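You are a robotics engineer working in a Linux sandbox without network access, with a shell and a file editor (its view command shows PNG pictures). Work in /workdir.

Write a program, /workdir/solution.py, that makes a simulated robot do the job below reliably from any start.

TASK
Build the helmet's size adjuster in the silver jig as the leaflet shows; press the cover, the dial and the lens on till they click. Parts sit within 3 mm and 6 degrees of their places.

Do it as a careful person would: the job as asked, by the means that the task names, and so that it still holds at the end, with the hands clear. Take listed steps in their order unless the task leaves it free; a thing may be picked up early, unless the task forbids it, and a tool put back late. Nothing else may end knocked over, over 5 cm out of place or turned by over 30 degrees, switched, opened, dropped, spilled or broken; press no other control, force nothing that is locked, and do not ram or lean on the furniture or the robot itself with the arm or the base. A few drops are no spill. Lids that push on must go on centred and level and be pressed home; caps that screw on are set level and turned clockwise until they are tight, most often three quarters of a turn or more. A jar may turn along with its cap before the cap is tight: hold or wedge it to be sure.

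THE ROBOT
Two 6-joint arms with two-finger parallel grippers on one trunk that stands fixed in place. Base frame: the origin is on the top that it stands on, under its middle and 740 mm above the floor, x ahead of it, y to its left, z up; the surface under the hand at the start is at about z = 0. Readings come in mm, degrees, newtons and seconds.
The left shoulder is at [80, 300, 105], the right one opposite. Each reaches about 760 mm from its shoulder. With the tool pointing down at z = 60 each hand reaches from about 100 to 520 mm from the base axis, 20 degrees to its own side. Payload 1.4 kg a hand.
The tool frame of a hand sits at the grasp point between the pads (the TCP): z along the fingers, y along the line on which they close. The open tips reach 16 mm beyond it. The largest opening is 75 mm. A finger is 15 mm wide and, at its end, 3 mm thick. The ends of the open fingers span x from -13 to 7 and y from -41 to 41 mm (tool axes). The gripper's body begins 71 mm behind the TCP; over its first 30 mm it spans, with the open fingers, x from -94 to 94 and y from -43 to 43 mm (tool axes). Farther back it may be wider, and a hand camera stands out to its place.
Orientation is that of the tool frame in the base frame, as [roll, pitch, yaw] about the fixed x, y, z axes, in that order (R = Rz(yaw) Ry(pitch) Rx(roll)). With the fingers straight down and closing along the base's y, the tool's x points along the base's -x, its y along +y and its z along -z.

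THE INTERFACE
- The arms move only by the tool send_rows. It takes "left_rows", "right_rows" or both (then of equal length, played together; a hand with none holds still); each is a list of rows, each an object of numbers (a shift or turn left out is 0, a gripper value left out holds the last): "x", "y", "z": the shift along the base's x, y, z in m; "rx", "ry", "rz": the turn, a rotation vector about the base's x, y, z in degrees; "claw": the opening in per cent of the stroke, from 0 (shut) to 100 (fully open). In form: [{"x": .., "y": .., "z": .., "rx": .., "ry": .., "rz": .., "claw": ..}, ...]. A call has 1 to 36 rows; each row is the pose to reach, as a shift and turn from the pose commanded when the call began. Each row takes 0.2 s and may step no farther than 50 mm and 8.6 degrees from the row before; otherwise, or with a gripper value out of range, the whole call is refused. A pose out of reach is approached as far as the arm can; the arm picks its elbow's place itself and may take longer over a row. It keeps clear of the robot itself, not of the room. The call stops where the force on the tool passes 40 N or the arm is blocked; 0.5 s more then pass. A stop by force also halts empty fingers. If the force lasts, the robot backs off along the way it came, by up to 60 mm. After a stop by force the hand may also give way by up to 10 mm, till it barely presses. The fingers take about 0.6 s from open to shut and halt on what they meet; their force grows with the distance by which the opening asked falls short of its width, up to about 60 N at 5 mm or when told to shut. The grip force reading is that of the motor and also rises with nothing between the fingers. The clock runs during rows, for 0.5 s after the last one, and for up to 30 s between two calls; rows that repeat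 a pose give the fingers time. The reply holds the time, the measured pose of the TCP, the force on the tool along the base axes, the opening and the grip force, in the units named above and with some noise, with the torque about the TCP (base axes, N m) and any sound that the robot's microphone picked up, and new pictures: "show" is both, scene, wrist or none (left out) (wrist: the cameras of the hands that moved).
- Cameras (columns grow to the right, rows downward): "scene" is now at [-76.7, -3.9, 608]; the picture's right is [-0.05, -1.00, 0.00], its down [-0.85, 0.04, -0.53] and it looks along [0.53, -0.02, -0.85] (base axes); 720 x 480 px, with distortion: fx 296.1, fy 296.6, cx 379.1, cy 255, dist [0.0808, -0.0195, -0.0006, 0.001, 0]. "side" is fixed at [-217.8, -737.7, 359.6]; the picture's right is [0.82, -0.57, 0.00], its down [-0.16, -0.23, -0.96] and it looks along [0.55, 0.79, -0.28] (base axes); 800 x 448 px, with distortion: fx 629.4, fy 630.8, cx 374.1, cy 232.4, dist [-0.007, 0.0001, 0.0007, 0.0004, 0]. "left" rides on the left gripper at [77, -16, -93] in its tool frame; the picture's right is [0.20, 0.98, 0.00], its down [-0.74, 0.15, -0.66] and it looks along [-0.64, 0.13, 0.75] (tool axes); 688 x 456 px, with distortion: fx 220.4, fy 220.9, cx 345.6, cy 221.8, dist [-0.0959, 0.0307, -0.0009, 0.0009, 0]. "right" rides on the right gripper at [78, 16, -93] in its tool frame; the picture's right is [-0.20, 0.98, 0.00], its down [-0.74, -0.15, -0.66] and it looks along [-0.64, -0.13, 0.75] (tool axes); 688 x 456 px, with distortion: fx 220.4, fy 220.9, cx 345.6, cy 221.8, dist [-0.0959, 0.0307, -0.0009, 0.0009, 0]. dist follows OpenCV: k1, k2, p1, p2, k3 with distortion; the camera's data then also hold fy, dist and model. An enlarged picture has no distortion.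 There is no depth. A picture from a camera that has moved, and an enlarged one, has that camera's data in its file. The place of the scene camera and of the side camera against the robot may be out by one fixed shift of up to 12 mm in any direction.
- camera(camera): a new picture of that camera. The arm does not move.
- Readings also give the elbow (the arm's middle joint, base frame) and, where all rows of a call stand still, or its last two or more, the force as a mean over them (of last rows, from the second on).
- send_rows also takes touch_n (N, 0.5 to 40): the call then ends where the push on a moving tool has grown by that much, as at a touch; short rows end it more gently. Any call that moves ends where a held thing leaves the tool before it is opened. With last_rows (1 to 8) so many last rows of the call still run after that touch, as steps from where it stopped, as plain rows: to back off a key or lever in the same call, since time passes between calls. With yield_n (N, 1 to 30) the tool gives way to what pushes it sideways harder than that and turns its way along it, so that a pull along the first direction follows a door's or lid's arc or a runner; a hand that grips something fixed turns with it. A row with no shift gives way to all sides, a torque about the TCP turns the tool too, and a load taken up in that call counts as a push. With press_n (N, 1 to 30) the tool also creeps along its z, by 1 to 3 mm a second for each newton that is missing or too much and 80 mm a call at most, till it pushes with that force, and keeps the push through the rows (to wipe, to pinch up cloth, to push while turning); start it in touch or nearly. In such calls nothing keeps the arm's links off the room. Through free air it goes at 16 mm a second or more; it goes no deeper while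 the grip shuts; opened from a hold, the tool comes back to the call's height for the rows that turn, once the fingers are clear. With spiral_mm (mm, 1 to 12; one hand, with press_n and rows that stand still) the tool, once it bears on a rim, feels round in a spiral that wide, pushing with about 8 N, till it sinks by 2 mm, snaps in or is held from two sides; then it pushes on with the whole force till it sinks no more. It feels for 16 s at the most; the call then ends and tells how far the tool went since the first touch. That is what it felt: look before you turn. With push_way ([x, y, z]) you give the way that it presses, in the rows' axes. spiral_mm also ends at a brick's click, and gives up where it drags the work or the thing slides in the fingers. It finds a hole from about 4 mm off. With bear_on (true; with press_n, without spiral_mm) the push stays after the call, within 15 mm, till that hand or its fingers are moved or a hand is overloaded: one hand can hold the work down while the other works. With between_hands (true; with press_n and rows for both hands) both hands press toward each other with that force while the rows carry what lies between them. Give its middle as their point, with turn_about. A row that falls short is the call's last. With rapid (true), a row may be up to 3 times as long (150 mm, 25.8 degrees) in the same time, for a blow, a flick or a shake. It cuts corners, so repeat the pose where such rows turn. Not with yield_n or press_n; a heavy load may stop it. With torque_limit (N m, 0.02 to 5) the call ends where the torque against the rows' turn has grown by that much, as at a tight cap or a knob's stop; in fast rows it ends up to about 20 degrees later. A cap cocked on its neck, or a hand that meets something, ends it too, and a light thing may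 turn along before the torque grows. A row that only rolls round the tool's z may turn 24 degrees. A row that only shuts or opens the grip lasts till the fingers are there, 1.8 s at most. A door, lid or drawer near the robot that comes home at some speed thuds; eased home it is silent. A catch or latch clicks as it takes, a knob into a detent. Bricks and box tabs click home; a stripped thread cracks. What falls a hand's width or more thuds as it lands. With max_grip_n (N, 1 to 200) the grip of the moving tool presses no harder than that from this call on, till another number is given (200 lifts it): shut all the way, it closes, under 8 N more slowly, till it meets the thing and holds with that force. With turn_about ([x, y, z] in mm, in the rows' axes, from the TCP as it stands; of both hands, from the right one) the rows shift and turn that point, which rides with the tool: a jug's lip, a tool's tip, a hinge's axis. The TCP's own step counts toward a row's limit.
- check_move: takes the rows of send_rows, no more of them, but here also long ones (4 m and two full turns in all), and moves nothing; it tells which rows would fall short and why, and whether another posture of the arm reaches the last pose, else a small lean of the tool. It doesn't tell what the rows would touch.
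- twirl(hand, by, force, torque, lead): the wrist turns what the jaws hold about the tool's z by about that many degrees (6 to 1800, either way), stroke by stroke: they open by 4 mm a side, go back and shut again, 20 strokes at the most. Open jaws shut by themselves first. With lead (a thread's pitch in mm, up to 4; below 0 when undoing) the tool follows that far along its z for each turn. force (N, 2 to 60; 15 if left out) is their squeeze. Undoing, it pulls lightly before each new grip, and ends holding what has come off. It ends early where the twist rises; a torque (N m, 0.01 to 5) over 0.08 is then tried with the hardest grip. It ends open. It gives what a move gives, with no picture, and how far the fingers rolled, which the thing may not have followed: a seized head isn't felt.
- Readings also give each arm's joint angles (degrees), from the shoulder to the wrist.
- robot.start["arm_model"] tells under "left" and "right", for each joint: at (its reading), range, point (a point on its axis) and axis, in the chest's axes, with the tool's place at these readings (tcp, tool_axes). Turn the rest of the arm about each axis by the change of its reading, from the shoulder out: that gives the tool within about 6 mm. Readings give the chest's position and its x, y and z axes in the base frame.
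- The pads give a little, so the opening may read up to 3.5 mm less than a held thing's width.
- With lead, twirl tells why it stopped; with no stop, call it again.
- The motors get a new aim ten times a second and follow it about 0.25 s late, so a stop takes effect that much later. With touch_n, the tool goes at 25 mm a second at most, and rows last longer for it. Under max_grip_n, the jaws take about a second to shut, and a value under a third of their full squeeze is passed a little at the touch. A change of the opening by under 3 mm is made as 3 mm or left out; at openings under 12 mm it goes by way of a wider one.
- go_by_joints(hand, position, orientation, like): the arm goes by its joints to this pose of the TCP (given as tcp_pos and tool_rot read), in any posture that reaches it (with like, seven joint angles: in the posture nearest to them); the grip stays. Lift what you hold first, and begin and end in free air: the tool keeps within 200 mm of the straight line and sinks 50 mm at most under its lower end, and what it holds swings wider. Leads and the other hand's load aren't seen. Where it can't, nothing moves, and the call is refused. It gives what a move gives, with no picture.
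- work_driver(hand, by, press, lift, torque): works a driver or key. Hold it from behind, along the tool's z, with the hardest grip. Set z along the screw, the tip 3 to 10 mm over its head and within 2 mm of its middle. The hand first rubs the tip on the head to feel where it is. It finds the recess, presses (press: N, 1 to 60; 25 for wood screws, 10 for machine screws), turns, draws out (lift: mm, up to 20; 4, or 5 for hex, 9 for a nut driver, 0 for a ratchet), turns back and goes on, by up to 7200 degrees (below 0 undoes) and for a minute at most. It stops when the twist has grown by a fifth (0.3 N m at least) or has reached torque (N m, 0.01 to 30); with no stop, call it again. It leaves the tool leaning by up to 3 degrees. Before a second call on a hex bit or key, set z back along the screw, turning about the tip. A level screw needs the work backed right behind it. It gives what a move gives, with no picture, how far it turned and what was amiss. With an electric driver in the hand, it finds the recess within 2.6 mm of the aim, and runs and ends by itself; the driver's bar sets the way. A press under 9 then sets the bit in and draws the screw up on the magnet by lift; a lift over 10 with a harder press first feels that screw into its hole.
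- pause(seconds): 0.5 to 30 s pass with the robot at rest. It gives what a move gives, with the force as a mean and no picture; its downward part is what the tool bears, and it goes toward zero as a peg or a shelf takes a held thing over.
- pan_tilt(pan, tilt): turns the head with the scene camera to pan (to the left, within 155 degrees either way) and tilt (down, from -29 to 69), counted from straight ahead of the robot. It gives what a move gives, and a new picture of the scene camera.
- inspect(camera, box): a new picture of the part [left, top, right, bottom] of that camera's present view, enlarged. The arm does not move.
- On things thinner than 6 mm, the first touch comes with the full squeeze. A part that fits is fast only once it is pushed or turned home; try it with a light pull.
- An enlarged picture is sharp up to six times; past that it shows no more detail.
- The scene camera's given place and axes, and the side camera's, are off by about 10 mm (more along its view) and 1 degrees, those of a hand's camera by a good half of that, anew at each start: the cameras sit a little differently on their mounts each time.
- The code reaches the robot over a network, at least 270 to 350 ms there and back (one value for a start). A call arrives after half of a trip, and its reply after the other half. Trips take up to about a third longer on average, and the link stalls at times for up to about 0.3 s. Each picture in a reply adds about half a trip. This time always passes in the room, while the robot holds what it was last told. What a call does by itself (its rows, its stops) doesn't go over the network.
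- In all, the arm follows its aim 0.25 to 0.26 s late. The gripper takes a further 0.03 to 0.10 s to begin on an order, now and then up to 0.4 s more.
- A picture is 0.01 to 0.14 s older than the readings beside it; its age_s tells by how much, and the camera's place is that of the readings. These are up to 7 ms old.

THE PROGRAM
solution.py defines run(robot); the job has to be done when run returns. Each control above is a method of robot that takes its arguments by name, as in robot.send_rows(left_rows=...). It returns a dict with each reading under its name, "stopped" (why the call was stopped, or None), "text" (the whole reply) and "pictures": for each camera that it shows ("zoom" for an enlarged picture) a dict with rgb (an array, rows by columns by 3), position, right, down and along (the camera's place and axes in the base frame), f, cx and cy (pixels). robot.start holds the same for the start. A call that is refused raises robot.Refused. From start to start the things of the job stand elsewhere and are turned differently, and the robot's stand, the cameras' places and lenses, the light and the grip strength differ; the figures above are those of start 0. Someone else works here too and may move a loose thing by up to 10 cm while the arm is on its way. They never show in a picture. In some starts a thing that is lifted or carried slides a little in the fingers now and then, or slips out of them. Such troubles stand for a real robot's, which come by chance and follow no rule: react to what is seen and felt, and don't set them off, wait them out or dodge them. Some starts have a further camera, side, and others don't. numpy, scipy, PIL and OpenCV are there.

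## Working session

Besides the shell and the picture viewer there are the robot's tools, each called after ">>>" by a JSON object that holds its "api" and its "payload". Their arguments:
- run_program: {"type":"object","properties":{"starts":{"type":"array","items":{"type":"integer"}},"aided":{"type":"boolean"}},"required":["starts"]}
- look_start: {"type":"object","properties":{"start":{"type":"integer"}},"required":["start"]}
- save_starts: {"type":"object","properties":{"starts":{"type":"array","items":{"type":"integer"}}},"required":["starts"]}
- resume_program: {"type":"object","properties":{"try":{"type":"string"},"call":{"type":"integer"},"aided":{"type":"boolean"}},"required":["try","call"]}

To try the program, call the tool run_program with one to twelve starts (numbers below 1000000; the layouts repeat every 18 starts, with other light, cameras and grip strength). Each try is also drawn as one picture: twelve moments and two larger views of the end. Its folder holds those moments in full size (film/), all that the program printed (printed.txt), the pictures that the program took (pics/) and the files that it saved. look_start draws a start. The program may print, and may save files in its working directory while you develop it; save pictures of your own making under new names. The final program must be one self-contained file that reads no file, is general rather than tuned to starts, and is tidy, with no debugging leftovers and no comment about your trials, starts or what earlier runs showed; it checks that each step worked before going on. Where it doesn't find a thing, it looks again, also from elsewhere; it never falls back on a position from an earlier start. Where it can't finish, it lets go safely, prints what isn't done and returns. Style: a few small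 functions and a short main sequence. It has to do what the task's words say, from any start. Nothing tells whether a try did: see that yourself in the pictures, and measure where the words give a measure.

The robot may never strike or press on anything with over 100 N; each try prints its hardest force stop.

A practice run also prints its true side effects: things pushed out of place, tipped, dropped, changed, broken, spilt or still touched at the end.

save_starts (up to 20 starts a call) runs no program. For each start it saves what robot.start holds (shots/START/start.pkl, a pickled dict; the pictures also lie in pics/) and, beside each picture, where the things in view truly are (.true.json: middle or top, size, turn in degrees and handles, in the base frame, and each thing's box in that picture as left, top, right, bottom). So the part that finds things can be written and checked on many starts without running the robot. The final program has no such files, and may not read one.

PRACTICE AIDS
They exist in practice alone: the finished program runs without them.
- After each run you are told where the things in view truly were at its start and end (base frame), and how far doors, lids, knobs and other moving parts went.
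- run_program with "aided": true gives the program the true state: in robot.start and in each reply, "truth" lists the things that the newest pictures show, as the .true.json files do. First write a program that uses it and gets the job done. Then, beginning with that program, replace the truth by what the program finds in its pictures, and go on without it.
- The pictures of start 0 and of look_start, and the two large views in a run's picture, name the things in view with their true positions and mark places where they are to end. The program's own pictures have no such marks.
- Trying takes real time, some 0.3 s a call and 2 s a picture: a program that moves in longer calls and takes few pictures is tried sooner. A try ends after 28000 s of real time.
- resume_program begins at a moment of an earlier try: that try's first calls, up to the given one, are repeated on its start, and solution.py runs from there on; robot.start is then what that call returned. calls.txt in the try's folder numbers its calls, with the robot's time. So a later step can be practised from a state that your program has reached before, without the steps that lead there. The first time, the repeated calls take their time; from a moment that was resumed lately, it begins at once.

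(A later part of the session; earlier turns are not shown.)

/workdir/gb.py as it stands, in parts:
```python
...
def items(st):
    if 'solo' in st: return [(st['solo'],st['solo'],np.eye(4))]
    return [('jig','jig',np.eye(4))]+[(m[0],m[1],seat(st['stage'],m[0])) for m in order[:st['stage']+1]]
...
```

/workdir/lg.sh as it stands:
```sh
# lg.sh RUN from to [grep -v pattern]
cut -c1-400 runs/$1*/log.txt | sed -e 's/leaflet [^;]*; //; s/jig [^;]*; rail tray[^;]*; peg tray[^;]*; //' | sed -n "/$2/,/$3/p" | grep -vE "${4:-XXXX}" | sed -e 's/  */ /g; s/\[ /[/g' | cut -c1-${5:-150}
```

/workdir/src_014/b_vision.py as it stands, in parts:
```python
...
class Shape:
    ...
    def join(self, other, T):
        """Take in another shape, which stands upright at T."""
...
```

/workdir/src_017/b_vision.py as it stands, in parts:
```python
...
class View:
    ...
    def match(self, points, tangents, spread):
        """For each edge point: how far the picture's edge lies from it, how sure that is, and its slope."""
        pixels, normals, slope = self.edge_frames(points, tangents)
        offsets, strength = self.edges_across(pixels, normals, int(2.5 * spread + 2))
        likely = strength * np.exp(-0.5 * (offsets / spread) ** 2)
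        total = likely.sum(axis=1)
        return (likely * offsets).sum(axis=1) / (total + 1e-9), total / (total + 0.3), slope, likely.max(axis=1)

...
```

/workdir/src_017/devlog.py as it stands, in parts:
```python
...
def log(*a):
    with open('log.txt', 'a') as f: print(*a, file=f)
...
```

```bash
cd /workdir && bash lg.sh 017_start62 "== right band" "== pinion" "XXXX" 170 | head -60;  bash lg.sh 017_start56 "== right band" "== pinion" "XXXX" 170 | head -60
```

```text
== right band t=166
 snapshot call 95
 plan right band left cost 29 tilt 16 lean 20 room 15.3 [11.7 278.5 96.5 -8.4 -18.2 -51.7]
 go room 36 [0.8 0.0 6.2 0.2 -0.7 -0.2] F [0.8, -0.4, 1.2] open 22.8
 #30 right band rough 0.77 [2.7 -5.8 -4.7 0.7 -0.9 -0.5] at [330.3 335.1 2.6] tilt 5
 #31 right band fine 0.72 [-0.0 -0.9 0.8 0.2 -0.2 -0.1] at [330.3 334.2 3.3] tilt 5
 grasp [0.0 -0.4 0.0 -0.3 0.3 -0.1] F [0.0, 0.1, 1.2] open 22.8
 shut F [0.8, 0.1, 0.5] open 12.9
 #32 right band held 0.80 [-0.6 0.4 2.1 1.5 -1.0 0.0] at [327.9 334.4 29.4] tilt 3
 seating 27 None
 go room 25 [-0.5 2.2 3.4 -0.2 0.1 -0.3] F [-2.3, 1.3, -1.0] open 12.9
 #33 jig 0.72 [-1.4 -0.8 1.2 -0.2 0.3 0.2] at [339.4 -40.7 1.2] tilt 0
 #34 right band held 0.77 [-0.1 -0.1 -0.4 -0.2 -1.0 0.0] at [342.5 -90.6 44.8] tilt 1
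TROUBLE the right band has turned in the fingers
 spot [220.0 -60.0 0.0] 100 0
 go room 26 [-1.3 5.7 -6.0 1.7 0.8 0.0] F [-1.0, 2.1, -1.5] open 12.9
 touch [0.2 -1.0 0.3 -0.4 -0.3 0.2] F [0.4, -0.3, 3.6] open 12.9
 open F [-1.3, 0.1, 1.4] open 23.1
 go room 32 [0.1 1.9 2.7 0.7 0.3 -0.6] F [-1.7, 1.2, -0.6] open 30.9
 stand 0.93 [27.4 15.3 -21.2 0.4 -0.9 0.6]
 #35 search right band 2.6 (214,-61,11 t2); pinion 2.0 (223,-211,-1 t0); cover 5.0 (165,131,-0 t0); ratchet ring 8.7 (403,-285,7 t3); spacer 1.9 (407,-381,12 t0); dial 6.
 snapshot call 125
 plan right band right cost 4 tilt 0 lean 2 room 19.3 [60.6 299.8 95.6 -2.2 0.9 40.6]
 go room 26 [0.6 1.4 1.4 -0.2 -0.2 -0.4] F [0.2, 0.5, 1.1] open 23.1
 #36 right band rough 0.74 [5.3 2.8 -12.9 -1.0 -0.4 -0.9] at [219.3 -58.3 -1.7] tilt 1
 plan right band right cost 4 tilt 0 lean 1 room 6.7 [60.5 307.4 82.2 -1.5 0.1 39.9]
 go room 30 [-0.1 0.8 0.8 0.4 0.4 0.3] F [0.2, -0.3, -0.4] open 23.1
 #37 right band rough 0.76 [0.4 -0.4 0.0 0.3 -2.2 -0.2] at [219.7 -58.7 -1.7] tilt 3
 #38 right band fine 0.74 [-1.2 1.0 0.7 -0.4 1.1 0.3] at [218.5 -57.8 -1.0] tilt 2
 grasp [0.5 0.4 0.2 0.0 -0.1 -0.0] F [0.0, 0.7, 0.8] open 23.1
 shut F [-0.2, 0.0, 2.2] open 12.9
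 #39 right band held 0.77 [0.9 -0.8 0.0 0.1 -0.9 0.2] at [219.1 -58.6 22.3] tilt 3
 seating 3 None
 go room 24 [0.4 -0.7 5.9 0.2 -0.4 -0.5] F [-0.1, 0.4, 0.3] open 12.9
 #40 jig 0.71 [0.3 -0.7 -1.4 -0.0 -0.1 -0.0] at [341.0 -40.7 -1.4] tilt 0
 #41 right band held 0.78 [-0.1 -0.4 0.6 -0.4 -1.3 -0.1] at [340.5 -90.0 48.5] tilt 1
 #42 jig 0.72 [0.6 -1.8 0.3 -0.0 0.0 -0.2] at [341.4 -41.8 0.3] tilt 0
 #43 right band held 0.75 [0.0 -0.1 0.2 -0.1 -0.6 -0.0] at [339.2 -89.8 44.8] tilt 0
 probe [0.0 0.0 0.0]
 #44 jig 0.71 [0.4 0.4 -0.9 -0.1 -0.1 0.1] at [341.2 -39.6 -0.9] tilt 0
 #45 right band held 0.77 [0.0 -0.0 0.1 -0.1 -0.5 -0.0] at [339.9 -90.9 28.9] tilt 1
 ready [-0.9 -0.6 8.6 -0.5 -0.4 0.4] F [0.3, -0.1, 0.5] open 12.9
 down 5 [0.9 -0.2 7.7 0.0 -0.6 -0.0] F [0.1, 0.9, -0.1] open 12.9
 down 0 [-0.4 -0.4 1.0 0.2 0.1 -0.0] F [-0.9, 0.3, 0.3] open 12.9
 press [-0.1 0.2 0.2 0.4 0.0 -0.0] F [0.4, 1.5, 5.4] open 12.9
 open F [-0.8, -0.2, 0.7] open 22.8
 #46 jig 0.70 [-0.7 -0.8 0.8 0.1 0.3 -0.0] at [340.0 -40.8 0.8] tilt 0
 #47 right band seated 0.79 [0.1 -0.5 0.0 -0.0 -0.0 0.0] at [341.0 -90.8 17.3] tilt 0
== pinion t=288
== right band t=174
 snapshot call 101
 go room 23 [3.6 -0.1 3.8 -0.6 0.0 0.3] F [0.2, -0.2, 0.8] open 74.2
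 #27 scout right band 2.3 (array([149.0, 416.3, 0.2]), 0)
 #28 right band rough 0.75 [0.6 -0.5 -0.9 0.1 0.6 -0.3] at [149.6 415.8 -0.7] tilt 1
 plan cover left cost 5 tilt 0 lean 0 room 6.0 [66.2 246.3 80.2 0.3 0.1 22.3]
 go room 32 [-1.6 1.2 -1.3 -0.0 -0.2 -0.6] F [-0.7, -0.2, 0.7] open 49.2
 #29 cover rough 0.90 [-19.2 9.1 -0.6 0.4 1.2 -0.0] at [138.5 489.7 -1.0] tilt 1
 plan cover left cost 5 tilt 0 lean 1 room 4.9 [70.2 247.7 79.9 0.3 1.3 18.3]
 go room 33 [2.5 0.6 1.3 -0.2 -0.2 0.5] F [0.2, 0.2, 0.8] open 49.2
 #30 cover rough 0.90 [-0.8 -0.3 -0.2 -0.0 -0.6 -0.2] at [137.8 489.4 -1.1] tilt 1
 #31 cover fine 0.95 [-0.0 0.1 0.2 0.1 0.2 0.1] at [137.8 489.5 -0.9] tilt 1
 grasp [-0.2 0.6 -0.4 -0.2 0.2 0.1] F [0.3, -0.6, 0.5] open 49.2
 shut F [0.8, -0.4, 0.1] open 38.3
 #32 cover held 0.94 [-0.3 0.0 0.8 -0.0 0.2 -0.0] at [136.5 489.2 23.7] tilt 1
 seating 4 None
 spot [280.0 390.0 0.0] -160 0
 go room 26 [-2.1 0.4 3.5 0.7 -0.4 0.3] F [-0.6, 0.5, 0.4] open 38.3
 touch [1.3 0.3 -1.5 0.7 -0.4 -0.1] F [-0.2, 0.6, 3.1] open 38.3
 open F [-0.2, 0.4, 1.3] open 49.2
 snapshot call 121
 plan right band left cost 27 tilt 8 lean 9 room 8.0 [47.9 229.3 74.7 8.4 1.5 -6.2]
 go room 40 [2.2 -0.5 3.1 0.2 -0.6 -0.5] F [0.7, 0.2, -0.5] open 23.1
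 #33 right band rough 0.74 [-1.2 -0.2 -0.5 0.5 1.0 -0.1] at [148.4 415.6 -1.2] tilt 2
 #34 right band fine 0.74 [0.3 -0.5 -0.0 -0.2 -0.2 -0.2] at [148.7 415.2 -1.2] tilt 2
 grasp [-0.6 -0.2 -0.3 0.1 0.1 0.1] F [0.1, 1.0, 0.8] open 23.1
 shut F [0.3, -0.1, 0.4] open 12.9
 #35 right band held 0.75 [0.5 0.5 0.7 0.2 0.7 0.1] at [147.8 413.8 25.0] tilt 2
 seating 18 None
 go room 20 [-0.2 2.4 3.1 -0.2 -0.2 0.1] F [-1.4, 1.3, -0.7] open 12.9
 #36 jig 0.67 [0.6 -4.8 2.9 0.7 0.4 -0.4] at [341.2 55.3 2.9] tilt 1
 #37 right band held 0.79 [0.2 -1.5 -2.2 -6.8 -0.1 -0.1] at [340.2 14.0 42.1] tilt 8
TROUBLE the right band has turned in the fingers
 spot [160.0 60.0 0.0] 120 0
 go room 31 [-0.4 1.6 4.8 0.1 0.8 0.1] F [0.4, 0.0, 0.3] open 12.9
 touch [0.8 -1.0 -0.6 0.1 0.8 0.2] F [0.2, -1.7, 3.5] open 12.9
 open F [0.3, -1.4, 0.2] open 22.8
 go room 44 [-0.4 0.2 -1.2 -0.1 -0.2 -0.1] F [-0.5, 2.1, 0.6] open 31.0
 stand 0.92 [11.2 14.5 -13.3 1.0 -0.5 -0.1]
 #38 search right band 2.4 (162,65,2 t2); pinion 2.3 (419,-70,-0 t0); cover 4.9 (289,383,-1 t0); ratchet ring 8.3 (405,-179,8 t2); spacer 1.7 (406,-280,13 t8); dial 5.9 (
 snapshot call 151
 plan right band left cost 5 tilt 0 lean 2 room 10.6 [-65.0 320.7 83.4 2.1 -0.5 5.6]
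 go room 23 [1.6 -2.2 1.8 -0.3 -0.2 -0.1] F [0.5, 0.2, 0.7] open 22.8
 #39 right band rough 0.74 [-0.2 -6.6 -3.1 -3.4 -0.1 -0.6] at [161.8 57.9 -0.7] tilt 2
 #40 right band fine 0.73 [-0.3 -0.5 -0.1 -0.2 -0.1 0.1] at [161.5 57.4 -0.8] tilt 2
 grasp [-0.4 0.3 0.5 -0.2 -0.4 0.2] F [-0.1, -0.1, 1.3] open 22.8
 shut F [-0.9, 0.0, 0.0] open 13.2
 #41 right band held 0.80 [0.4 -0.3 0.2 -0.1 -0.1 0.2] at [161.8 57.4 23.9] tilt 2
 seating 4 None
 go room 24 [-4.4 -0.4 1.6 -0.4 0.7 0.2] F [-0.1, -0.2, -0.8] open 12.9
 #42 jig 0.69 [1.6 0.0 0.3 -0.2 0.1 0.4] at [342.2 60.1 0.3] tilt 0
 #43 right band held 0.81 [-0.1 0.1 0.5 0.6 -0.8 0.2] at [339.6 8.6 49.8] tilt 0
 #44 jig 0.70 [0.8 0.4 -0.2 -0.2 -0.2 0.0] at [341.4 60.5 -0.2] tilt 0
 #45 right band held 0.81 [-0.0 -0.0 0.0 0.0 -1.1 -0.1] at [339.2 9.6 46.0] tilt 1
 probe [0.0 0.0 0.0]
 #46 jig 0.67 [-0.9 -0.0 0.1 0.3 0.3 -0.0] at [339.7 60.0 0.1] tilt 0
 #47 right band held 0.77 [-0.1 0.0 -0.0 -0.0 -1.2 -0.1] at [341.7 9.9 29.4] tilt 2
 ready [0.0 0.1 11.5 -0.5 -0.3 0.1] F [0.8, 0.1, -0.1] open 12.9
 down 5 [-0.3 0.4 5.9 -0.1 -0.0 -0.0] F [-0.2, 0.4, 0.8] open 12.9
 down 0 [0.0 -0.4 0.9 0.1 0.2 -0.1] F [-0.6, 0.9, 0.9] open 12.9
```

```bash
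cd /workdir && for r in 52 53 54 62 50 57; do echo "--- $r"; grep -E "==|probe|ready|press|wring|push|more" runs/017_start$r/log.txt | awk '/==/{if(n>1||w)print buf; buf=$0; n=0; w=0; next} /probe/{n++} /wring/{w=1} {buf=buf"\n"$0} END{if(n>1||w)print buf}' | sed -e 's/  */ /g; s/\[ /[/g' | grep -v "push\|probe" | cut -c1-110; done
```

```text
--- 52
== cover t=330
 ready [-0.1 0.4 16.5 -0.2 0.5 0.2] F [-0.4, 1.3, -0.9] open 37.8
 press [1.3 -1.5 13.7 -0.1 -0.4 0.0] F [1.5, -2.1, 7.7] open 37.8
 ready [-0.9 0.8 17.3 0.6 -0.0 -0.3] F [0.0, -0.5, 0.0] open 37.8
 press [0.5 0.1 13.3 -0.2 -0.6 -0.0] F [1.3, -1.2, 6.7] open 37.8
 ready [-0.3 0.0 17.9 0.3 -0.6 0.1] F [0.4, 1.0, 0.1] open 37.8
 press [-0.5 0.3 13.2 -0.3 -0.1 -0.2] F [1.0, -2.6, 7.5] open 37.8
 ready [-0.7 1.0 16.1 0.3 0.3 -0.3] F [0.3, 0.0, 1.0] open 37.8
 press [0.3 -0.3 14.0 -0.2 -0.0 -0.2] F [2.3, -3.5, 8.3] open 37.8
 ready [-0.1 0.1 16.7 0.0 -0.0 0.4] F [-0.5, -1.4, -0.2] open 37.8
 press [0.5 -0.3 13.5 -0.7 -0.4 0.0] F [1.0, -1.5, 7.1] open 37.8
 ready [0.4 -0.9 19.4 -0.4 -0.2 -0.1] F [-0.9, 0.4, 0.5] open 37.8
 press [-0.9 0.1 13.4 -0.1 -0.2 -0.1] F [0.3, -0.6, 6.3] open 37.8
 ready [-0.4 -0.9 18.2 0.3 0.1 -0.0] F [1.9, -3.6, 0.8] open 37.8
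 press [-0.9 0.5 13.7 -0.3 -0.2 0.1] F [1.5, -2.3, 5.9] open 37.8
 ready [-0.1 -0.3 17.3 -0.1 -0.3 -0.2] F [-0.9, 1.1, -0.5] open 37.8
 press [0.9 -1.1 0.6 -0.2 -0.1 0.0] F [0.3, -2.8, 3.3] open 37.8
--- 53
== cover t=350
 ready [-0.5 -0.1 17.4 0.7 -0.1 0.0] F [-1.0, 0.7, -1.0] open 38.1
 press [1.2 -0.3 14.1 -0.7 -0.8 0.0] F [3.4, -2.7, 7.5] open 38.1
 ready [0.2 -0.1 17.0 -0.1 -0.3 -0.0] F [0.5, -0.1, -0.4] open 38.1
 press [0.2 -0.7 13.4 -0.5 -0.4 -0.0] F [0.3, -1.0, 6.4] open 38.1
 ready [-0.4 -0.1 16.9 0.1 -0.2 0.0] F [-2.0, 1.7, -1.2] open 38.1
 press [0.0 -0.7 0.6 -0.4 -0.3 -0.1] F [0.3, -2.6, 6.7] open 38.1
== ratchet ring t=582
 ready [-0.4 -0.2 14.6 0.1 -0.1 -0.1] F [-0.8, -0.3, 0.5] open 22.9
 press [-0.5 0.6 11.8 0.4 -0.4 0.0] F [0.4, -1.6, 5.8] open 22.7
 wring [-1.5 1.1 11.4 0.9 -0.4 -0.5] F [-1.2, -0.3, 6.8] open 22.7
 ready [-0.4 -1.2 14.0 0.1 0.7 -0.3] F [-1.0, 0.2, -1.1] open 22.7
 press [-0.5 0.0 11.8 0.4 -0.7 0.2] F [1.0, 0.5, 6.0] open 22.7
 wring [-1.8 0.7 1.4 0.6 -0.7 -0.5] F [-1.3, -0.5, 5.8] open 22.7
== spacer t=663
 ready [0.1 -0.3 7.4 0.3 -0.2 0.2] F [-4.8, -3.7, -1.5] open 17.6
 press [-0.3 0.7 4.8 0.4 -0.2 0.1] F [2.3, 1.7, 7.4] open 17.6
 wring [-2.4 0.5 0.4 0.8 -0.2 -0.5] F [1.8, 1.1, 6.2] open 17.6
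--- 54
== left band t=99
 ready [1.0 -1.9 15.7 -0.2 0.1 0.0] F [-0.8, 1.6, -0.1] open 12.9
 press [0.2 -1.0 5.4 -0.2 -0.1 -0.1] F [1.9, -2.2, 0.9] open 12.9
 ready [0.1 0.2 14.2 -0.5 0.2 -0.1] F [0.3, 1.2, -0.9] open 12.9
 press [0.5 -0.1 -0.3 0.5 -0.4 -0.1] F [1.0, -2.0, 6.3] open 12.9
== cover t=298
 ready [-0.4 -0.6 17.0 0.4 0.4 -0.1] F [0.1, -0.8, -0.6] open 38.1
 press [0.9 0.1 13.9 0.5 -0.5 0.2] F [0.2, 2.3, 7.9] open 38.1
 ready [0.2 -0.3 18.1 -0.0 -0.1 0.1] F [-0.3, -0.2, 0.0] open 38.1
 press [0.5 1.1 1.0 0.2 -0.2 -0.0] F [1.4, 1.7, 7.2] open 38.1
--- 62
== cover t=332
 ready [-0.1 -0.1 17.3 0.1 0.7 0.3] F [-0.6, -1.1, -0.7] open 38.1
 press [0.2 0.3 13.8 0.3 0.2 0.3] F [0.9, 1.2, 7.2] open 38.1
 ready [-0.2 -0.3 18.6 0.1 0.5 0.3] F [-0.7, -0.4, 0.6] open 38.1
 press [0.5 0.0 14.1 0.3 -0.6 -0.2] F [0.6, 0.9, 7.2] open 38.1
 ready [-0.0 0.4 17.7 0.2 -0.6 -0.1] F [-0.8, -1.1, -0.5] open 38.1
 press [-0.3 0.4 0.6 0.3 0.1 -0.1] F [0.4, 1.7, 7.5] open 38.1
== spacer t=472
 ready [-0.0 -0.4 8.6 0.2 -0.1 0.3] F [1.1, 0.8, 0.3] open 17.7
 press [0.4 0.2 5.1 0.3 -0.2 -0.2] F [2.2, 2.8, 7.5] open 17.7
 wring [-1.6 -0.1 0.5 0.4 -0.2 -0.8] F [-0.3, -0.8, 5.6] open 17.7
== lamp board t=594
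 ready [0.4 -0.1 8.0 -0.4 -0.2 -0.3] F [-1.1, -0.5, 0.4] open 19.2
 press [0.1 -0.2 3.4 0.2 -0.2 0.0] F [1.1, 1.9, 5.9] open 19.2
 wring [-1.7 0.1 2.9 1.3 -0.1 -0.5] F [-1.2, -0.2, 5.5] open 19.2
 ready [-0.0 0.1 7.7 -0.1 0.0 -0.1] F [-1.2, -1.6, -0.5] open 19.2
 press [0.2 -0.5 2.9 -0.1 0.0 0.1] F [2.5, 2.9, 6.8] open 19.2
 wring [-1.2 -0.0 2.4 0.8 -0.4 -0.3] F [0.5, 0.6, 7.4] open 19.2
== lens t=657
 ready [-0.1 -0.3 8.8 -0.3 0.1 -0.1] F [-1.3, -1.4, -0.6] open 27.6
 press [0.5 0.3 5.4 0.4 -0.5 -0.2] F [2.2, 3.9, 7.1] open 27.6
 wring [-1.5 0.3 0.8 0.9 -0.5 -0.6] F [2.7, 2.6, 7.7] open 27.6
--- 50
== pinion t=239
 ready [-0.4 0.1 26.0 -0.1 0.1 -0.3] F [-0.5, -0.9, -0.4] open 10.3
 press [0.8 0.6 24.0 0.4 -0.8 -0.0] F [0.2, -0.3, 8.7] open 10.3
 wring [-0.9 0.0 1.2 0.1 0.3 0.1] F [-1.2, -2.2, 3.3] open 10.3
== cover t=290
 ready [0.3 0.0 16.8 0.1 -0.4 0.1] F [-0.3, -0.1, -0.5] open 38.0
 press [1.5 0.3 13.9 0.3 -0.5 -0.2] F [-1.5, 0.3, 8.7] open 38.0
 ready [-0.2 0.0 16.8 0.1 0.1 -0.0] F [-1.3, 0.2, -0.5] open 38.0
 press [-1.0 0.4 1.0 0.1 0.2 -0.1] F [0.3, 0.4, 3.3] open 38.0
== ratchet ring t=374
 ready [1.4 0.4 15.4 -0.1 -1.0 -0.3] F [-0.9, -1.5, 0.0] open 22.6
 press [0.5 0.1 11.5 -0.1 -0.3 0.0] F [0.3, 1.6, 7.8] open 22.6
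 wring [-0.7 0.8 11.6 0.2 -0.2 -0.8] F [0.5, 0.1, 8.2] open 22.6
 ready [-0.1 0.0 14.4 -0.1 0.4 0.1] F [-0.1, -1.1, 0.2] open 22.6
 press [-0.3 0.2 11.5 0.1 -0.2 0.2] F [1.4, 0.6, 6.5] open 22.6
 wring [-1.9 0.2 0.9 -0.1 0.1 -0.5] F [-0.1, -0.7, 3.2] open 22.6
--- 57
== housing t=11
 ready [0.4 -0.2 8.5 0.1 -0.1 0.1] F [-1.2, 1.0, 0.1] open 31.0
 press [0.6 -1.0 4.4 -0.3 -0.3 0.2] F [0.7, 0.7, 5.8] open 31.0
 ready [-0.2 0.3 9.8 0.1 -0.0 0.1] F [0.0, -0.1, -1.4] open 31.0
 press [0.4 0.7 0.2 -0.1 -0.0 0.2] F [0.6, -0.7, 6.6] open 31.0
```

```bash
cd /workdir && cat > t28.py <<'E'
import glob,re,sys
res={}
for run in sorted(f for p in sys.argv[1:] for f in glob.glob('runs/%s*'%p)):
    part=None
    for l in open(run+'/log.txt'):
        if l.startswith('=='): part=l[3:l.index(' t=')] if ' t=' in l else l[3:].strip()
        m=re.match(r'\s+(press|wring) \[([^\]]*)\] F \[([^\]]*)\]',l)
        if m: res.setdefault(part,[]).append((float(m.group(2).split()[2]),float(m.group(3).split(',')[2])))
for k,v in res.items(): print(k,' '.join('%.1f%s'%(z,'*' if f<3 else '') for z,f in sorted(v)))
E
python t28.py 014 017; bash lg.sh 017_start62 "== lamp" "== lens" "XXXX" 150;  grep -A12 "probe" runs/017_start54/log.txt | head -0; bash lg.sh 017_start54 "== left band" "== right" "XXXX" 150 | tail -22
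```

```text
housing -0.7 -0.6 -0.5 -0.4 -0.4 -0.4 -0.2 -0.2 -0.1 -0.1 -0.1 -0.0 -0.0 0.0 0.1 0.1 0.1 0.2 0.3 0.3 0.3 0.6 4.4
left band -1.7 -0.9 -0.9 -0.9 -0.7 -0.6* -0.6 -0.6 -0.3 -0.3 -0.3 -0.3 -0.3 -0.2 -0.2 -0.0 0.1 0.1 0.1 0.3 0.5 1.3 5.4*
right band -1.1 -0.9 -0.7 -0.4 -0.4 -0.3 -0.3 -0.2 -0.2 -0.2 -0.1 -0.0 -0.0 -0.0 0.1 0.2 0.3 0.4 0.6 0.8 1.1 2.4 3.1 3.9 4.0 4.4 4.4 4.7 4.8 4.8 4.8 4.9 5.3 5.4 5.4
pinion 0.2 0.2 0.2 0.3 0.4 0.5 0.5 0.6 0.6 0.6 0.6 0.7 0.7 0.8* 0.9 0.9 1.1 1.1 1.2 1.5 1.5 5.0 5.1 5.6 5.7 5.9 5.9 5.9 6.0 6.0 6.1 6.2 6.2 6.2 6.3 22.3 22.8 22.9 23.0 23.1 23.2 23.2 23.2 23.3 23.5 23.7 23.8 23.8 24.0 24.0 24.1
cover -0.7 -0.6 -0.6 -0.5 -0.1 -0.1 0.1 0.2 0.2 0.3 0.3 0.4 0.4 0.5 0.5 0.6 0.6 0.6 0.7 1.0 1.0 12.3 12.7 12.8 12.8 13.1 13.2 13.3 13.3 13.4 13.4 13.4 13.5 13.5 13.6 13.7 13.7 13.7 13.7 13.8 13.9 13.9 14.0 14.1 14.1
ratchet ring -1.4 -1.2 -1.0 -0.9 -0.6 -0.4 -0.3 -0.2 -0.2 -0.2 -0.1 -0.0 0.1 0.1 0.1 0.2 0.4 0.5 0.8 0.9 1.4 5.8* 10.0 10.5 11.4 11.5 11.5 11.6 11.8 11.8
spacer -0.8 -0.8 -0.4 -0.3 0.3 0.4 0.4 0.4 0.5 0.5 0.5 0.6 0.7 0.8 0.8 0.9 1.1 1.3 1.3 1.5 2.1 3.5 3.5 3.7 3.8 3.9 4.1 4.3 4.3 4.8 5.1
dial -0.6 -0.2 0.2 0.2 0.2 0.3 0.3 0.5 0.6 0.8 0.8 0.9 1.0 1.0 1.1 1.2 1.3 1.4 1.5 1.5 1.5 4.2 4.5 4.6 4.9 4.9 4.9 5.1 5.1 5.1 5.1 5.2 5.4 5.5 5.8 9.4 9.6
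lamp board -0.5 -0.1 -0.1 0.0 0.0 0.1 0.3 0.6 0.7 0.9 0.9 1.0 1.1 1.2 1.2 1.5 1.8 2.1 2.2 2.4 2.8 2.9 2.9 3.2 3.4 3.6 3.8
lens -0.4 -0.1 0.1 0.2 0.2 0.3 0.4 0.6 0.6 0.8 0.8 1.0 1.1 1.1 1.1 1.1 1.2 1.3 1.3 1.4 5.4
== lamp board t=594
 snapshot call 360
 plan lamp board right cost 6 tilt 0 lean 0 room 7.7 [15.5 460.2 81.9 0.1 0.0 -0.5]
 go room 47 [-0.3 -1.6 2.4 -0.3 0.2 0.3] F [0.1, 0.1, 1.1] open 32.1
 #109 lamp board rough 0.76 [0.6 -3.2 -1.6 -1.4 0.8 1.2] at [461.2 -191.3 -1.9] tilt 2
 #110 lamp board fine 0.82 [0.4 -0.2 -0.0 0.4 -0.3 -0.1] at [461.6 -191.4 -2.0] tilt 1
 grasp [-0.0 0.2 -0.3 -0.0 0.3 0.1] F [0.3, -0.2, 0.6] open 32.1
 shut F [-0.4, -0.4, 1.3] open 19.2
 #111 lamp board held 0.85 [-0.3 0.1 2.3 0.1 0.4 -0.0] at [461.5 -191.9 21.9] tilt 1
 seating 17 None
 go room 44 [-1.1 0.5 1.9 -0.5 0.2 -0.3] F [0.9, 1.5, 0.6] open 19.2
 #112 jig 0.80 [0.8 0.7 -0.0 0.2 -0.1 -0.0] at [341.6 -39.2 -0.0] tilt 0
 #113 lamp board held 0.90 [-0.1 -0.1 0.3 -0.2 -0.1 0.0] at [340.0 -40.5 62.4] tilt 1
 #114 dial seated 0.67 [-0.2 0.2 0.6 0.0 0.0 -6.0] at [341.2 -40.0 27.5] tilt 0
 probe [0.0 0.0 0.0]
 #115 jig 0.80 [-0.2 -0.0 -0.3 -0.1 0.0 -0.0] at [340.6 -40.0 -0.3] tilt 0
 #116 lamp board held 0.91 [0.0 0.0 -0.0 -0.1 -0.1 0.0] at [341.6 -40.2 51.7] tilt 1
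 #117 dial seated 0.67 [-0.1 0.0 0.6 0.0 0.0 -6.0] at [341.1 -40.0 27.5] tilt 0
 ready [0.4 -0.1 8.0 -0.4 -0.2 -0.3] F [-1.1, -0.5, 0.4] open 19.2
 down 4 [0.5 0.1 3.9 -0.0 -0.2 0.1] F [1.1, 1.5, 3.0] open 19.2
 down 0 [0.4 0.0 3.7 0.2 -0.2 0.0] F [0.3, 0.3, 2.7] open 19.2
 press [0.1 -0.2 3.4 0.2 -0.2 0.0] F [1.1, 1.9, 5.9] open 19.2
 wring [-1.7 0.1 2.9 1.3 -0.1 -0.5] F [-1.2, -0.2, 5.5] open 19.2
 probe [0.0 0.0 0.0]
 #118 jig 0.79 [-0.4 0.5 0.5 0.1 -0.0 0.2] at [340.3 -39.5 0.5] tilt 0
 #119 lamp board held 0.91 [0.0 -0.0 -0.0 -0.0 -0.0 -0.0] at [342.4 -40.3 48.6] tilt 1
 #120 dial seated 0.67 [0.0 -0.1 0.6 0.0 0.0 -3.0] at [341.1 -40.2 27.5] tilt 0
 ready [-0.0 0.1 7.7 -0.1 0.0 -0.1] F [-1.2, -1.6, -0.5] open 19.2
 down 4 [-1.1 -0.6 4.1 -0.3 0.2 0.1] F [-0.1, 0.4, 0.1] open 19.2
 down 0 [0.5 -1.6 3.2 -0.3 0.2 -0.0] F [-1.8, -2.0, 1.6] open 19.2
 press [0.2 -0.5 2.9 -0.1 0.0 0.1] F [2.5, 2.9, 6.8] open 19.2
 wring [-1.2 -0.0 2.4 0.8 -0.4 -0.3] F [0.5, 0.6, 7.4] open 19.2
 open F [-1.2, -0.3, 1.6] open 31.2
 #121 jig 0.80 [-0.2 -1.0 -0.6 -0.1 0.1 -0.1] at [340.6 -40.9 -0.6] tilt 0
 #122 lamp board seated 0.86 [0.3 -0.6 0.5 -0.1 0.0 3.0] at [341.4 -40.8 42.3] tilt 0
== lens t=657
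 #18 left band held 0.71 [-0.2 0.5 0.8 0.5 0.6 -0.1] at [340.2 10.7 50.0] tilt 1
 #19 jig 0.72 [-0.3 -0.2 0.6 -0.1 0.1 -0.0] at [340.2 -40.1 0.6] tilt 0
 #20 left band held 0.73 [-0.0 0.0 0.1 0.1 0.5 0.0] at [340.8 10.6 46.9] tilt 1
 probe [0.0 0.0 0.0]
 #21 jig 0.72 [-1.9 -0.7 -0.2 0.1 0.2 -0.2] at [338.6 -40.7 -0.2] tilt 0
 #22 left band held 0.74 [-0.0 0.0 0.1 -0.0 0.2 -0.0] at [342.6 10.8 28.3] tilt 0
 ready [1.0 -1.9 15.7 -0.2 0.1 0.0] F [-0.8, 1.6, -0.1] open 12.9
 down 9 [-1.1 0.5 8.9 0.1 0.3 0.0] F [2.8, -4.4, 1.3] open 12.9
 down 4 [-0.6 0.1 7.9 0.1 0.2 0.0] F [2.6, -2.0, 4.7] open 12.9
 press [0.2 -1.0 5.4 -0.2 -0.1 -0.1] F [1.9, -2.2, 0.9] open 12.9
 probe [0.0 0.0 0.0]
 #23 jig 0.72 [0.2 0.1 -0.0 0.1 -0.1 0.1] at [340.7 -39.8 -0.0] tilt 0
 #24 left band held 0.75 [-0.0 -0.1 0.0 -0.4 0.1 -0.1] at [339.6 10.5 28.5] tilt 0
 ready [0.1 0.2 14.2 -0.5 0.2 -0.1] F [0.3, 1.2, -0.9] open 12.9
 down 9 [1.3 0.8 13.9 -0.3 -0.1 -0.0] F [0.7, -0.1, 0.6] open 12.9
 down 4 [0.5 -0.4 5.8 -0.1 0.1 -0.0] F [-0.2, 0.1, 0.7] open 12.9
 down 0 [0.4 -0.0 0.9 0.5 -0.4 -0.1] F [-0.3, 1.0, 1.4] open 12.9
 press [0.5 -0.1 -0.3 0.5 -0.4 -0.1] F [1.0, -2.0, 6.3] open 12.9
 open F [-0.1, -0.8, 2.5] open 22.9
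 #25 jig 0.71 [-0.1 -0.4 0.3 -0.2 -0.0 -0.0] at [340.4 -40.3 0.3] tilt 0
 #26 left band seated 0.79 [-0.7 0.2 -0.0 0.0 0.0 -0.1] at [339.6 10.7 14.7] tilt 0
== right band t=166
```

```bash
cd /workdir && wc -l src/*.py && cat src/a_geom.py src/b_vision.py
```

```text
   99 src/a_geom.py
  252 src/b_vision.py
  190 src/c_shapes.py
  221 src/d_arm.py
   45 src/dev0.py
   78 src/devlog.py
  186 src/e_find.py
  168 src/f_plan.py
  477 src/g_job.py
   51 src/kin0.py
 1767 total
import contextlib
import functools
import itertools
import math
import operator
from dataclasses import dataclass, field, replace

import cv2
import numpy as np
from scipy.spatial import ConvexHull
from scipy.spatial.transform import Rotation

FIRST, SECOND = operator.itemgetter(0), operator.itemgetter(1)


# ---------------------------------------------------------------- poses (4 x 4, mm and degrees)

def rot(axis, degrees):
    axis = np.eye(3)["xyz".index(axis)] if isinstance(axis, str) else np.asarray(axis, float)
    return cv2.Rodrigues(axis * math.radians(degrees))[0]


def rotvec(R):
    return Rotation.from_matrix(R).as_rotvec(degrees=True)


def pose(R=None, p=(0, 0, 0)):
    T = np.eye(4)
    if R is not None:
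        T[:3, :3] = R
    T[:3, 3] = p
    return T


def inv(T):
    return pose(T[:3, :3].T, -T[:3, :3].T @ T[:3, 3])


def apply(T, points):
    return np.asarray(points, float) @ T[:3, :3].T + T[:3, 3]


def moved(T, step):
    """T shifted by step[:3] and turned about its own origin by step[3:], both along the outer axes."""
    step = np.r_[step, 0, 0, 0][:6]
    return pose(rot(step[3:], 1) @ T[:3, :3], T[:3, 3] + step[:3])


def gap(A, B):
    """The step that moves A to B."""
    return np.r_[B[:3, 3] - A[:3, 3], rotvec(B[:3, :3] @ A[:3, :3].T)]


def norm(v):
    return float(np.linalg.norm(v))


def unit(v):
    return v / np.maximum(np.linalg.norm(v, axis=-1, keepdims=True), 1e-9)


def yaw_of(T):
    return math.degrees(math.atan2(T[1, 0], T[0, 0]))


def tilt_of(T):
    return math.degrees(math.acos(np.clip(T[2, 2], -1, 1)))


def upright(p, yaw=0.0):
    return pose(rot("z", yaw), p)


def toppled(T):
    return tilt_of(T) > 70


def at_rest(T):
    """How a part comes to lie on the bench that is let go at T."""
    return T if toppled(T) else upright((*T[:2, 3], 0), yaw_of(T))


def raised(T, height):
    return moved(T, (0, 0, height))


def backed(T, distance):
    """A tool pose drawn back along its fingers."""
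    return moved(T, -distance * T[:3, 2])


def spaced(limit, step):
    """Values from -limit to limit, at most step apart."""
    return np.linspace(-limit, limit, 2 * math.ceil(limit / step) + 1)


def around(points, margin):
    """The points, each moved by margin both ways along each axis."""
    return (np.reshape(points, (-1, 1, 3)) + margin * np.r_[np.eye(3), -np.eye(3)]).reshape(-1, 3)


# ---------------------------------------------------------------- shapes and their fit to pictures

MAP_BORDER = 100
LEVEL = (np.eye(3),)


class Shape:
    """The sharp edges of a thing, and the convex solids that it is made of."""

    def __init__(self, spacing=1.0):
        self.spacing = spacing
        self.points, self.tangents = np.zeros((0, 3)), np.zeros((0, 3))
        self.limbs, self.solids = [], []

    def add(self, points, tangents):
        self.points = np.vstack([self.points, points])
        self.tangents = np.vstack([self.tangents, np.broadcast_to(tangents, points.shape)])

    def line(self, *corners):
        for a, b in zip(np.array(corners[:-1], float), np.array(corners[1:], float)):
            n = max(1, int(norm(b - a) / self.spacing + 0.37))
            self.add(a + np.outer((np.arange(n) + 1) / (n + 1), b - a), unit(b - a))

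    def loop(self, corners):
        self.line(*corners, corners[0])

    def circle(self, r, z, x=0.0, y=0.0):
        a = np.linspace(0, 2 * np.pi, 8 * int(r / self.spacing + 1.37), endpoint=False)
        self.add(np.c_[x + r * np.cos(a), y + r * np.sin(a), z + 0 * a], np.c_[-np.sin(a), np.cos(a), 0 * a])

    def teeth(self, count, root, tip, levels):
        a, r = np.linspace(0, 2 * np.pi, 2 * count, endpoint=False), np.tile([root, tip], count)
        for z in levels:
            self.loop(list(np.c_[r * np.cos(a), r * np.sin(a), z + 0 * a]))

    def solid(self, corners):
        corners = np.array(corners, float)
        faces = np.unique(ConvexHull(corners).equations.round(5), axis=0)
        self.solids.append((faces[:, :3], -faces[:, 3], corners))

    def stack(self, *loops, edges=True):
        """A convex solid through level outlines, given from the bottom up."""
        self.solid(np.vstack(loops))
        if edges:
            for corners in loops:
                self.loop(corners)
            for column in zip(*loops):
                self.line(*column)

    def drum(self, r, bottom, top, x=0.0, y=0.0, limb=True):
        """An upright cylinder; its outline depends on the viewpoint."""
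        a = np.linspace(0, 2 * np.pi, 20, endpoint=False)
        self.solid(np.vstack([np.c_[x + r * np.cos(a), y + r * np.sin(a), z + 0 * a] for z in (bottom, top)]))
        if limb:
            self.limbs.append((x, y, r, bottom, top))

    def beam(self, a, b, r):
        ball = r * unit(np.array(list(itertools.product((-1.0, 0, 1), repeat=3))))
        self.solid(np.r_[a + ball, b + ball])

    def pin(self, r, bottom, top, x=0.0, chamfer=1.25):
        self.drum(r, bottom, top - chamfer, x)
        self.circle(r, top - chamfer, x)
        self.circle(r - chamfer, top, x)

    def bored_top(self, r, bore, z, chamfer):
        """The edges of a ring-shaped top face with both rims chamfered."""
        for radius, level in (r, z - chamfer), (r - chamfer, z), (bore + chamfer, z), (bore, z - chamfer):
            self.circle(radius, level)

    def outline(self, eye):
        """Points and tangents of all edges, for an eye given in the shape's own frame."""
        points, tangents = [self.points], [self.tangents]
        for x, y, r, bottom, top in self.limbs:
            spread = math.acos(min(1.0, r / math.hypot(eye[0] - x, eye[1] - y)))
            z = np.linspace(bottom, top, int((top - bottom) / self.spacing + 2.37))[1:-1]
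            for a in math.atan2(eye[1] - y, eye[0] - x) + np.array([-spread, spread]):
                points.append(np.c_[x + r * math.cos(a) + 0 * z, y + r * math.sin(a) + 0 * z, z])
                tangents.append(np.tile([0.0, 0.0, 1.0], (len(z), 1)))
        return np.vstack(points), np.vstack(tangents)

    def hides(self, points, eye, grow):
        hidden = np.zeros(len(points), bool)
        for normals, offsets, _ in self.solids:
            along = (eye - points) @ normals.T
            t = (offsets + grow - points @ normals.T) / np.where(np.abs(along) < 1e-9, 1e-9, along)
            enter = np.where(along < -1e-9, t, 0).max(axis=1)
            hidden |= np.maximum(enter, 0) < np.where(along > -1e-9, t, 1).min(axis=1)
        return hidden

    def distance(self, points):
        """About how far points lie outside the shape (below 0 inside)."""
        return np.min([(points @ normals.T - offsets).max(axis=-1) for normals, offsets, _ in self.solids], axis=0)

    def corners(self):
        return np.vstack([corners for _, _, corners in self.solids])


def rect(x0, x1, y0, y1, z, inset=0.0):
    (x0, x1), (y0, y1) = sorted((x0, x1)), sorted((y0, y1))
    return [(x0 + inset, y0 + inset, z), (x1 - inset, y0 + inset, z),
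            (x1 - inset, y1 - inset, z), (x0 + inset, y1 - inset, z)]


class View:
    """An undistorted picture, its camera's pose, and the (shape, pose, margin) of what may hide things in it."""

    def __init__(self, picture, T, screens=()):
        self.rgb, self.T, self.screens = picture["rgb"], T, list(screens)
        self.f, self.centre = picture["f"], np.array([picture["cx"], picture["cy"]])
        mix = np.array([[1 / 3, 1, 0.5], [1 / 3, -1, 0.5], [1 / 3, 0, -1]], np.float32)
        self.image = cv2.GaussianBlur(13 * np.float32(self.rgb) ** 0.6 @ mix, (0, 0), 0.8)
        self.size = np.array(self.rgb.shape[1::-1])
        self.grain = float(np.median(np.linalg.norm(self.image[::4, 2::4] - self.image[::4, :-2:4], axis=2))) / 2

    def project(self, points):
        c = apply(inv(self.T), points)
        return c[:, :2] / np.maximum(c[:, 2:], 1.0) * self.f + self.centre, c

    def rays(self, pixels):
        flat = (np.atleast_2d(pixels) - self.centre) / self.f
        return unit(np.c_[flat, np.ones(len(flat))] @ self.T[:3, :3].T)

    def on_level(self, pixels, z):
        rays = self.rays(pixels)
        return self.T[:3, 3] + rays * np.abs((z - self.T[2, 3]) / (rays[:, 2:] + 1e-9))

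    def contains(self, pixels, border=3):
        return ((pixels >= border) & (pixels < self.size - border)).all(axis=1)

    def visible(self, shape, T, most=10000):
        """The edge points and tangents of a shape that show in the picture, in the shape's frame."""
        eye = self.T[:3, 3]
        points, tangents = shape.outline(apply(inv(T), eye))
        keep = np.flatnonzero(self.contains(self.project(apply(T, points))[0]))
        keep = keep[::len(keep) // most + 1]
        for other, place, grow in [(shape, T, -0.08)] + self.screens:
            to_other = inv(place)
            keep = keep[~other.hides(apply(to_other @ T, points[keep]), apply(to_other, eye), grow)]
        return points[keep], tangents[keep]

    def edge_frames(self, points, tangents):
        """Pixels and unit normals of edge points, and the pixels that each moves across its edge per mm."""
        pixels, c = self.project(points)
        along = unit(self.project(points + 0.1 * tangents)[0] - pixels)
        normals = np.c_[-along[:, 1], along[:, 0]]
        slope = np.c_[normals, -(normals * c[:, :2]).sum(axis=1) / c[:, 2]] * self.f / c[:, 2:]
        return pixels, normals, slope @ self.T[:3, :3].T

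    def edges_across(self, pixels, normals, reach):
        """Offsets and strengths (0 to 1) of the picture's edges along each normal."""
        steps = np.arange(-reach - 2, reach + 3, dtype=np.float32)
        along = np.c_[normals[:, 1], -normals[:, 0]]
        profile = 0
        for side in (-1.5, 0, 1.5):
            at = ((pixels + side * along)[:, None] + steps[:, None] * normals[:, None]).astype(np.float32)
            profile = profile + cv2.remap(self.image, at[..., 0], at[..., 1], cv2.INTER_LINEAR,
                                          borderMode=cv2.BORDER_REPLICATE) / 3
        slope = np.linalg.norm(profile[:, 2:] - profile[:, :-2], axis=2) / 2
        before, g, after = slope[:, :-2], slope[:, 1:-1], slope[:, 2:]
        offsets = steps[2:-2] + np.clip(0.5 * (before - after) / np.minimum(before + after - 2 * g, -1e-6), -0.5, 0.5)
        strength = g ** 2 / (g ** 2 + (0.6 + 2 * self.grain) ** 2)
        rival = cv2.dilate(g, np.ones((1, 11), np.uint8))
        return offsets, strength * np.sqrt(g / (rival + 1e-6)) * ((g >= before) & (g > after))

    def match(self, points, tangents, spread):
        """For each edge point: how far the picture's edge lies from it, how sure that is, and its slope."""
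        pixels, normals, slope = self.edge_frames(points, tangents)
        offsets, strength = self.edges_across(pixels, normals, int(2.5 * spread + 2))
        likely = strength * np.exp(-0.5 * (offsets / spread) ** 2)
        total = likely.sum(axis=1)
        return (likely * offsets).sum(axis=1) / (total + 1e-9), total / (total + 0.3), slope, likely.max(axis=1)

    def slide(self, shape, T, reach, rise=0.0):
        """T shifted across the view, by up to about reach mm and rise mm in height, to where most of its edges show;
        and the evidence for it."""
        points, tangents = self.visible(shape, T, 500)
        if len(points) < 10:
            return T, 0.0
        pixels, normals, _ = self.edge_frames(apply(T, points), tangents @ T[:3, :3].T)
        middle = apply(T, points.mean(axis=0))
        pixel, c = self.project(middle[None])
        r = min(int(reach * self.f / c[0, 2] / 2) + 1, MAP_BORDER)
        kinds = np.round(np.arctan2(normals[:, 1], normals[:, 0]) / np.pi * len(self.maps)).astype(int) % len(self.maps)
        distinct = np.unique((pixels // 4) @ (1e2, 1e6) + kinds, return_index=True)[1]
        sums = np.zeros((2, 2 * r + 1, 2 * r + 1), np.float32)
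        lengthwise = np.abs(tangents[distinct, 0]) > 0.7
        for group, k, (u, v) in zip(lengthwise, kinds[distinct], (pixels[distinct] / 2).astype(int) + MAP_BORDER - r):
            sums[int(group)] += self.maps[k, v:v + 2 * r + 1, u:u + 2 * r + 1]
        sums -= 0.08 * np.bincount(lengthwise, minlength=2)[:, None, None]
        votes = 2 * np.sqrt(sums.clip(0.1).prod(axis=0))
        v, u = np.unravel_index(votes.argmax(), votes.shape)
        step = 2 * np.array([u - r, v - r])
        level = middle[2] + np.clip(self.T[2, :2] @ step * c[0, 2] / self.f, -rise, rise)
        shift = self.on_level(pixel + step, level)[0] - middle
        return moved(T, shift), votes.max() * c[0, 2] / self.f

    def maps(self):
        maps = edge_maps(cv2.resize(self.image, None, fx=0.5, fy=0.5, interpolation=cv2.INTER_AREA), 1 + 2 * self.grain)
        return np.pad(maps, ((0, 0), (MAP_BORDER, MAP_BORDER), (MAP_BORDER, MAP_BORDER)))


def edge_maps(image, faint, kinds=12):
    """For each direction, how clearly an edge with that normal passes near each pixel (about 0 to 1)."""
    gx, gy = cv2.Sobel(image, -1, 1, 0, scale=1 / 8), cv2.Sobel(image, -1, 0, 1, scale=1 / 8)
    xx, yy, xy = (gx * gx).sum(axis=2), (gy * gy).sum(axis=2), (gx * gy).sum(axis=2)
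    power, angle = xx + yy, 0.5 * np.arctan2(2 * xy, xx - yy)
    strength = power / (power + faint ** 2 + 0.7 * cv2.blur(power, (7, 7)))
    maps = [cv2.dilate(strength * np.cos(angle - k * np.pi / kinds) ** 12, np.ones((2, 2), np.uint8))
            for k in range(kinds)]
    return np.array([m - 0.6 * cv2.blur(m, (15, 15)) for m in (cv2.GaussianBlur(m, (0, 0), 0.7) for m in maps)])


def fit(shape, views, T, doubt, spreads=(6, 4, 3, 2, 1.5, 1, 1), prior=None):
    """Fit a pose to the edges in the views. doubt: how far (mm, degrees) it may be from the prior, along and about
    its own axes. Returns the pose and the share of the visible edges that the pictures confirm."""
    prior = T if prior is None else prior
    axes = np.kron(np.eye(2), prior[:3, :3])
    stiffness = axes @ np.diag(1 / np.square(doubt, dtype=float)) @ axes.T
    share = 0.0
    for k, spread in enumerate(spreads):
        if k % 3 == 0:
            seen = [(view,) + view.visible(shape, T) for view in views]
            seen = [item for item in seen if len(item[1]) > 5]
            if not seen:
                return T, 0.0
        for _ in range(3):
            H, b, support = stiffness.copy(), stiffness @ gap(T, prior), []
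            for view, points, tangents in seen:
                arms = points @ T[:3, :3].T
                offsets, weights, slope, best = view.match(arms + T[:3, 3], tangents @ T[:3, :3].T, spread)
                J = np.c_[slope, np.radians(np.cross(arms, slope))]
                weights = weights * min(1.0, 200 / len(points)) / spread ** 2
                H += J.T @ (J * weights[:, None])
                b += J.T @ (weights * offsets)
                support.append(best)
            T = moved(T, np.linalg.solve(H, b))
            share = float(np.concatenate(support).mean())
    return T, share


def locate(shape, view, T, reach, doubt, turn=0.0, leans=LEVEL):
    """Like fit, but for a thing that may lie up to reach mm and turn degrees away from T, and lean in other ways."""
    sight, middle = T[:3, 3] - view.T[:3, 3], shape.points.mean(axis=0)
    turns = [lean @ rot("z", a) for lean in leans for a in spaced(turn, min(3, 200 / np.abs(shape.points).max()))]
    starts = [view.slide(shape, moved(T @ pose(R, middle - R @ middle), unit(sight) * depth), reach, 3 * doubt[2])
              for depth in spaced(3 * doubt[2], norm(sight) / 120 + 3) for R in turns]
    starts.sort(key=SECOND, reverse=True)
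    return max((fit(shape, [view], view.slide(shape, S, 2)[0], doubt) for S, _ in starts[:4]), key=SECOND)
```

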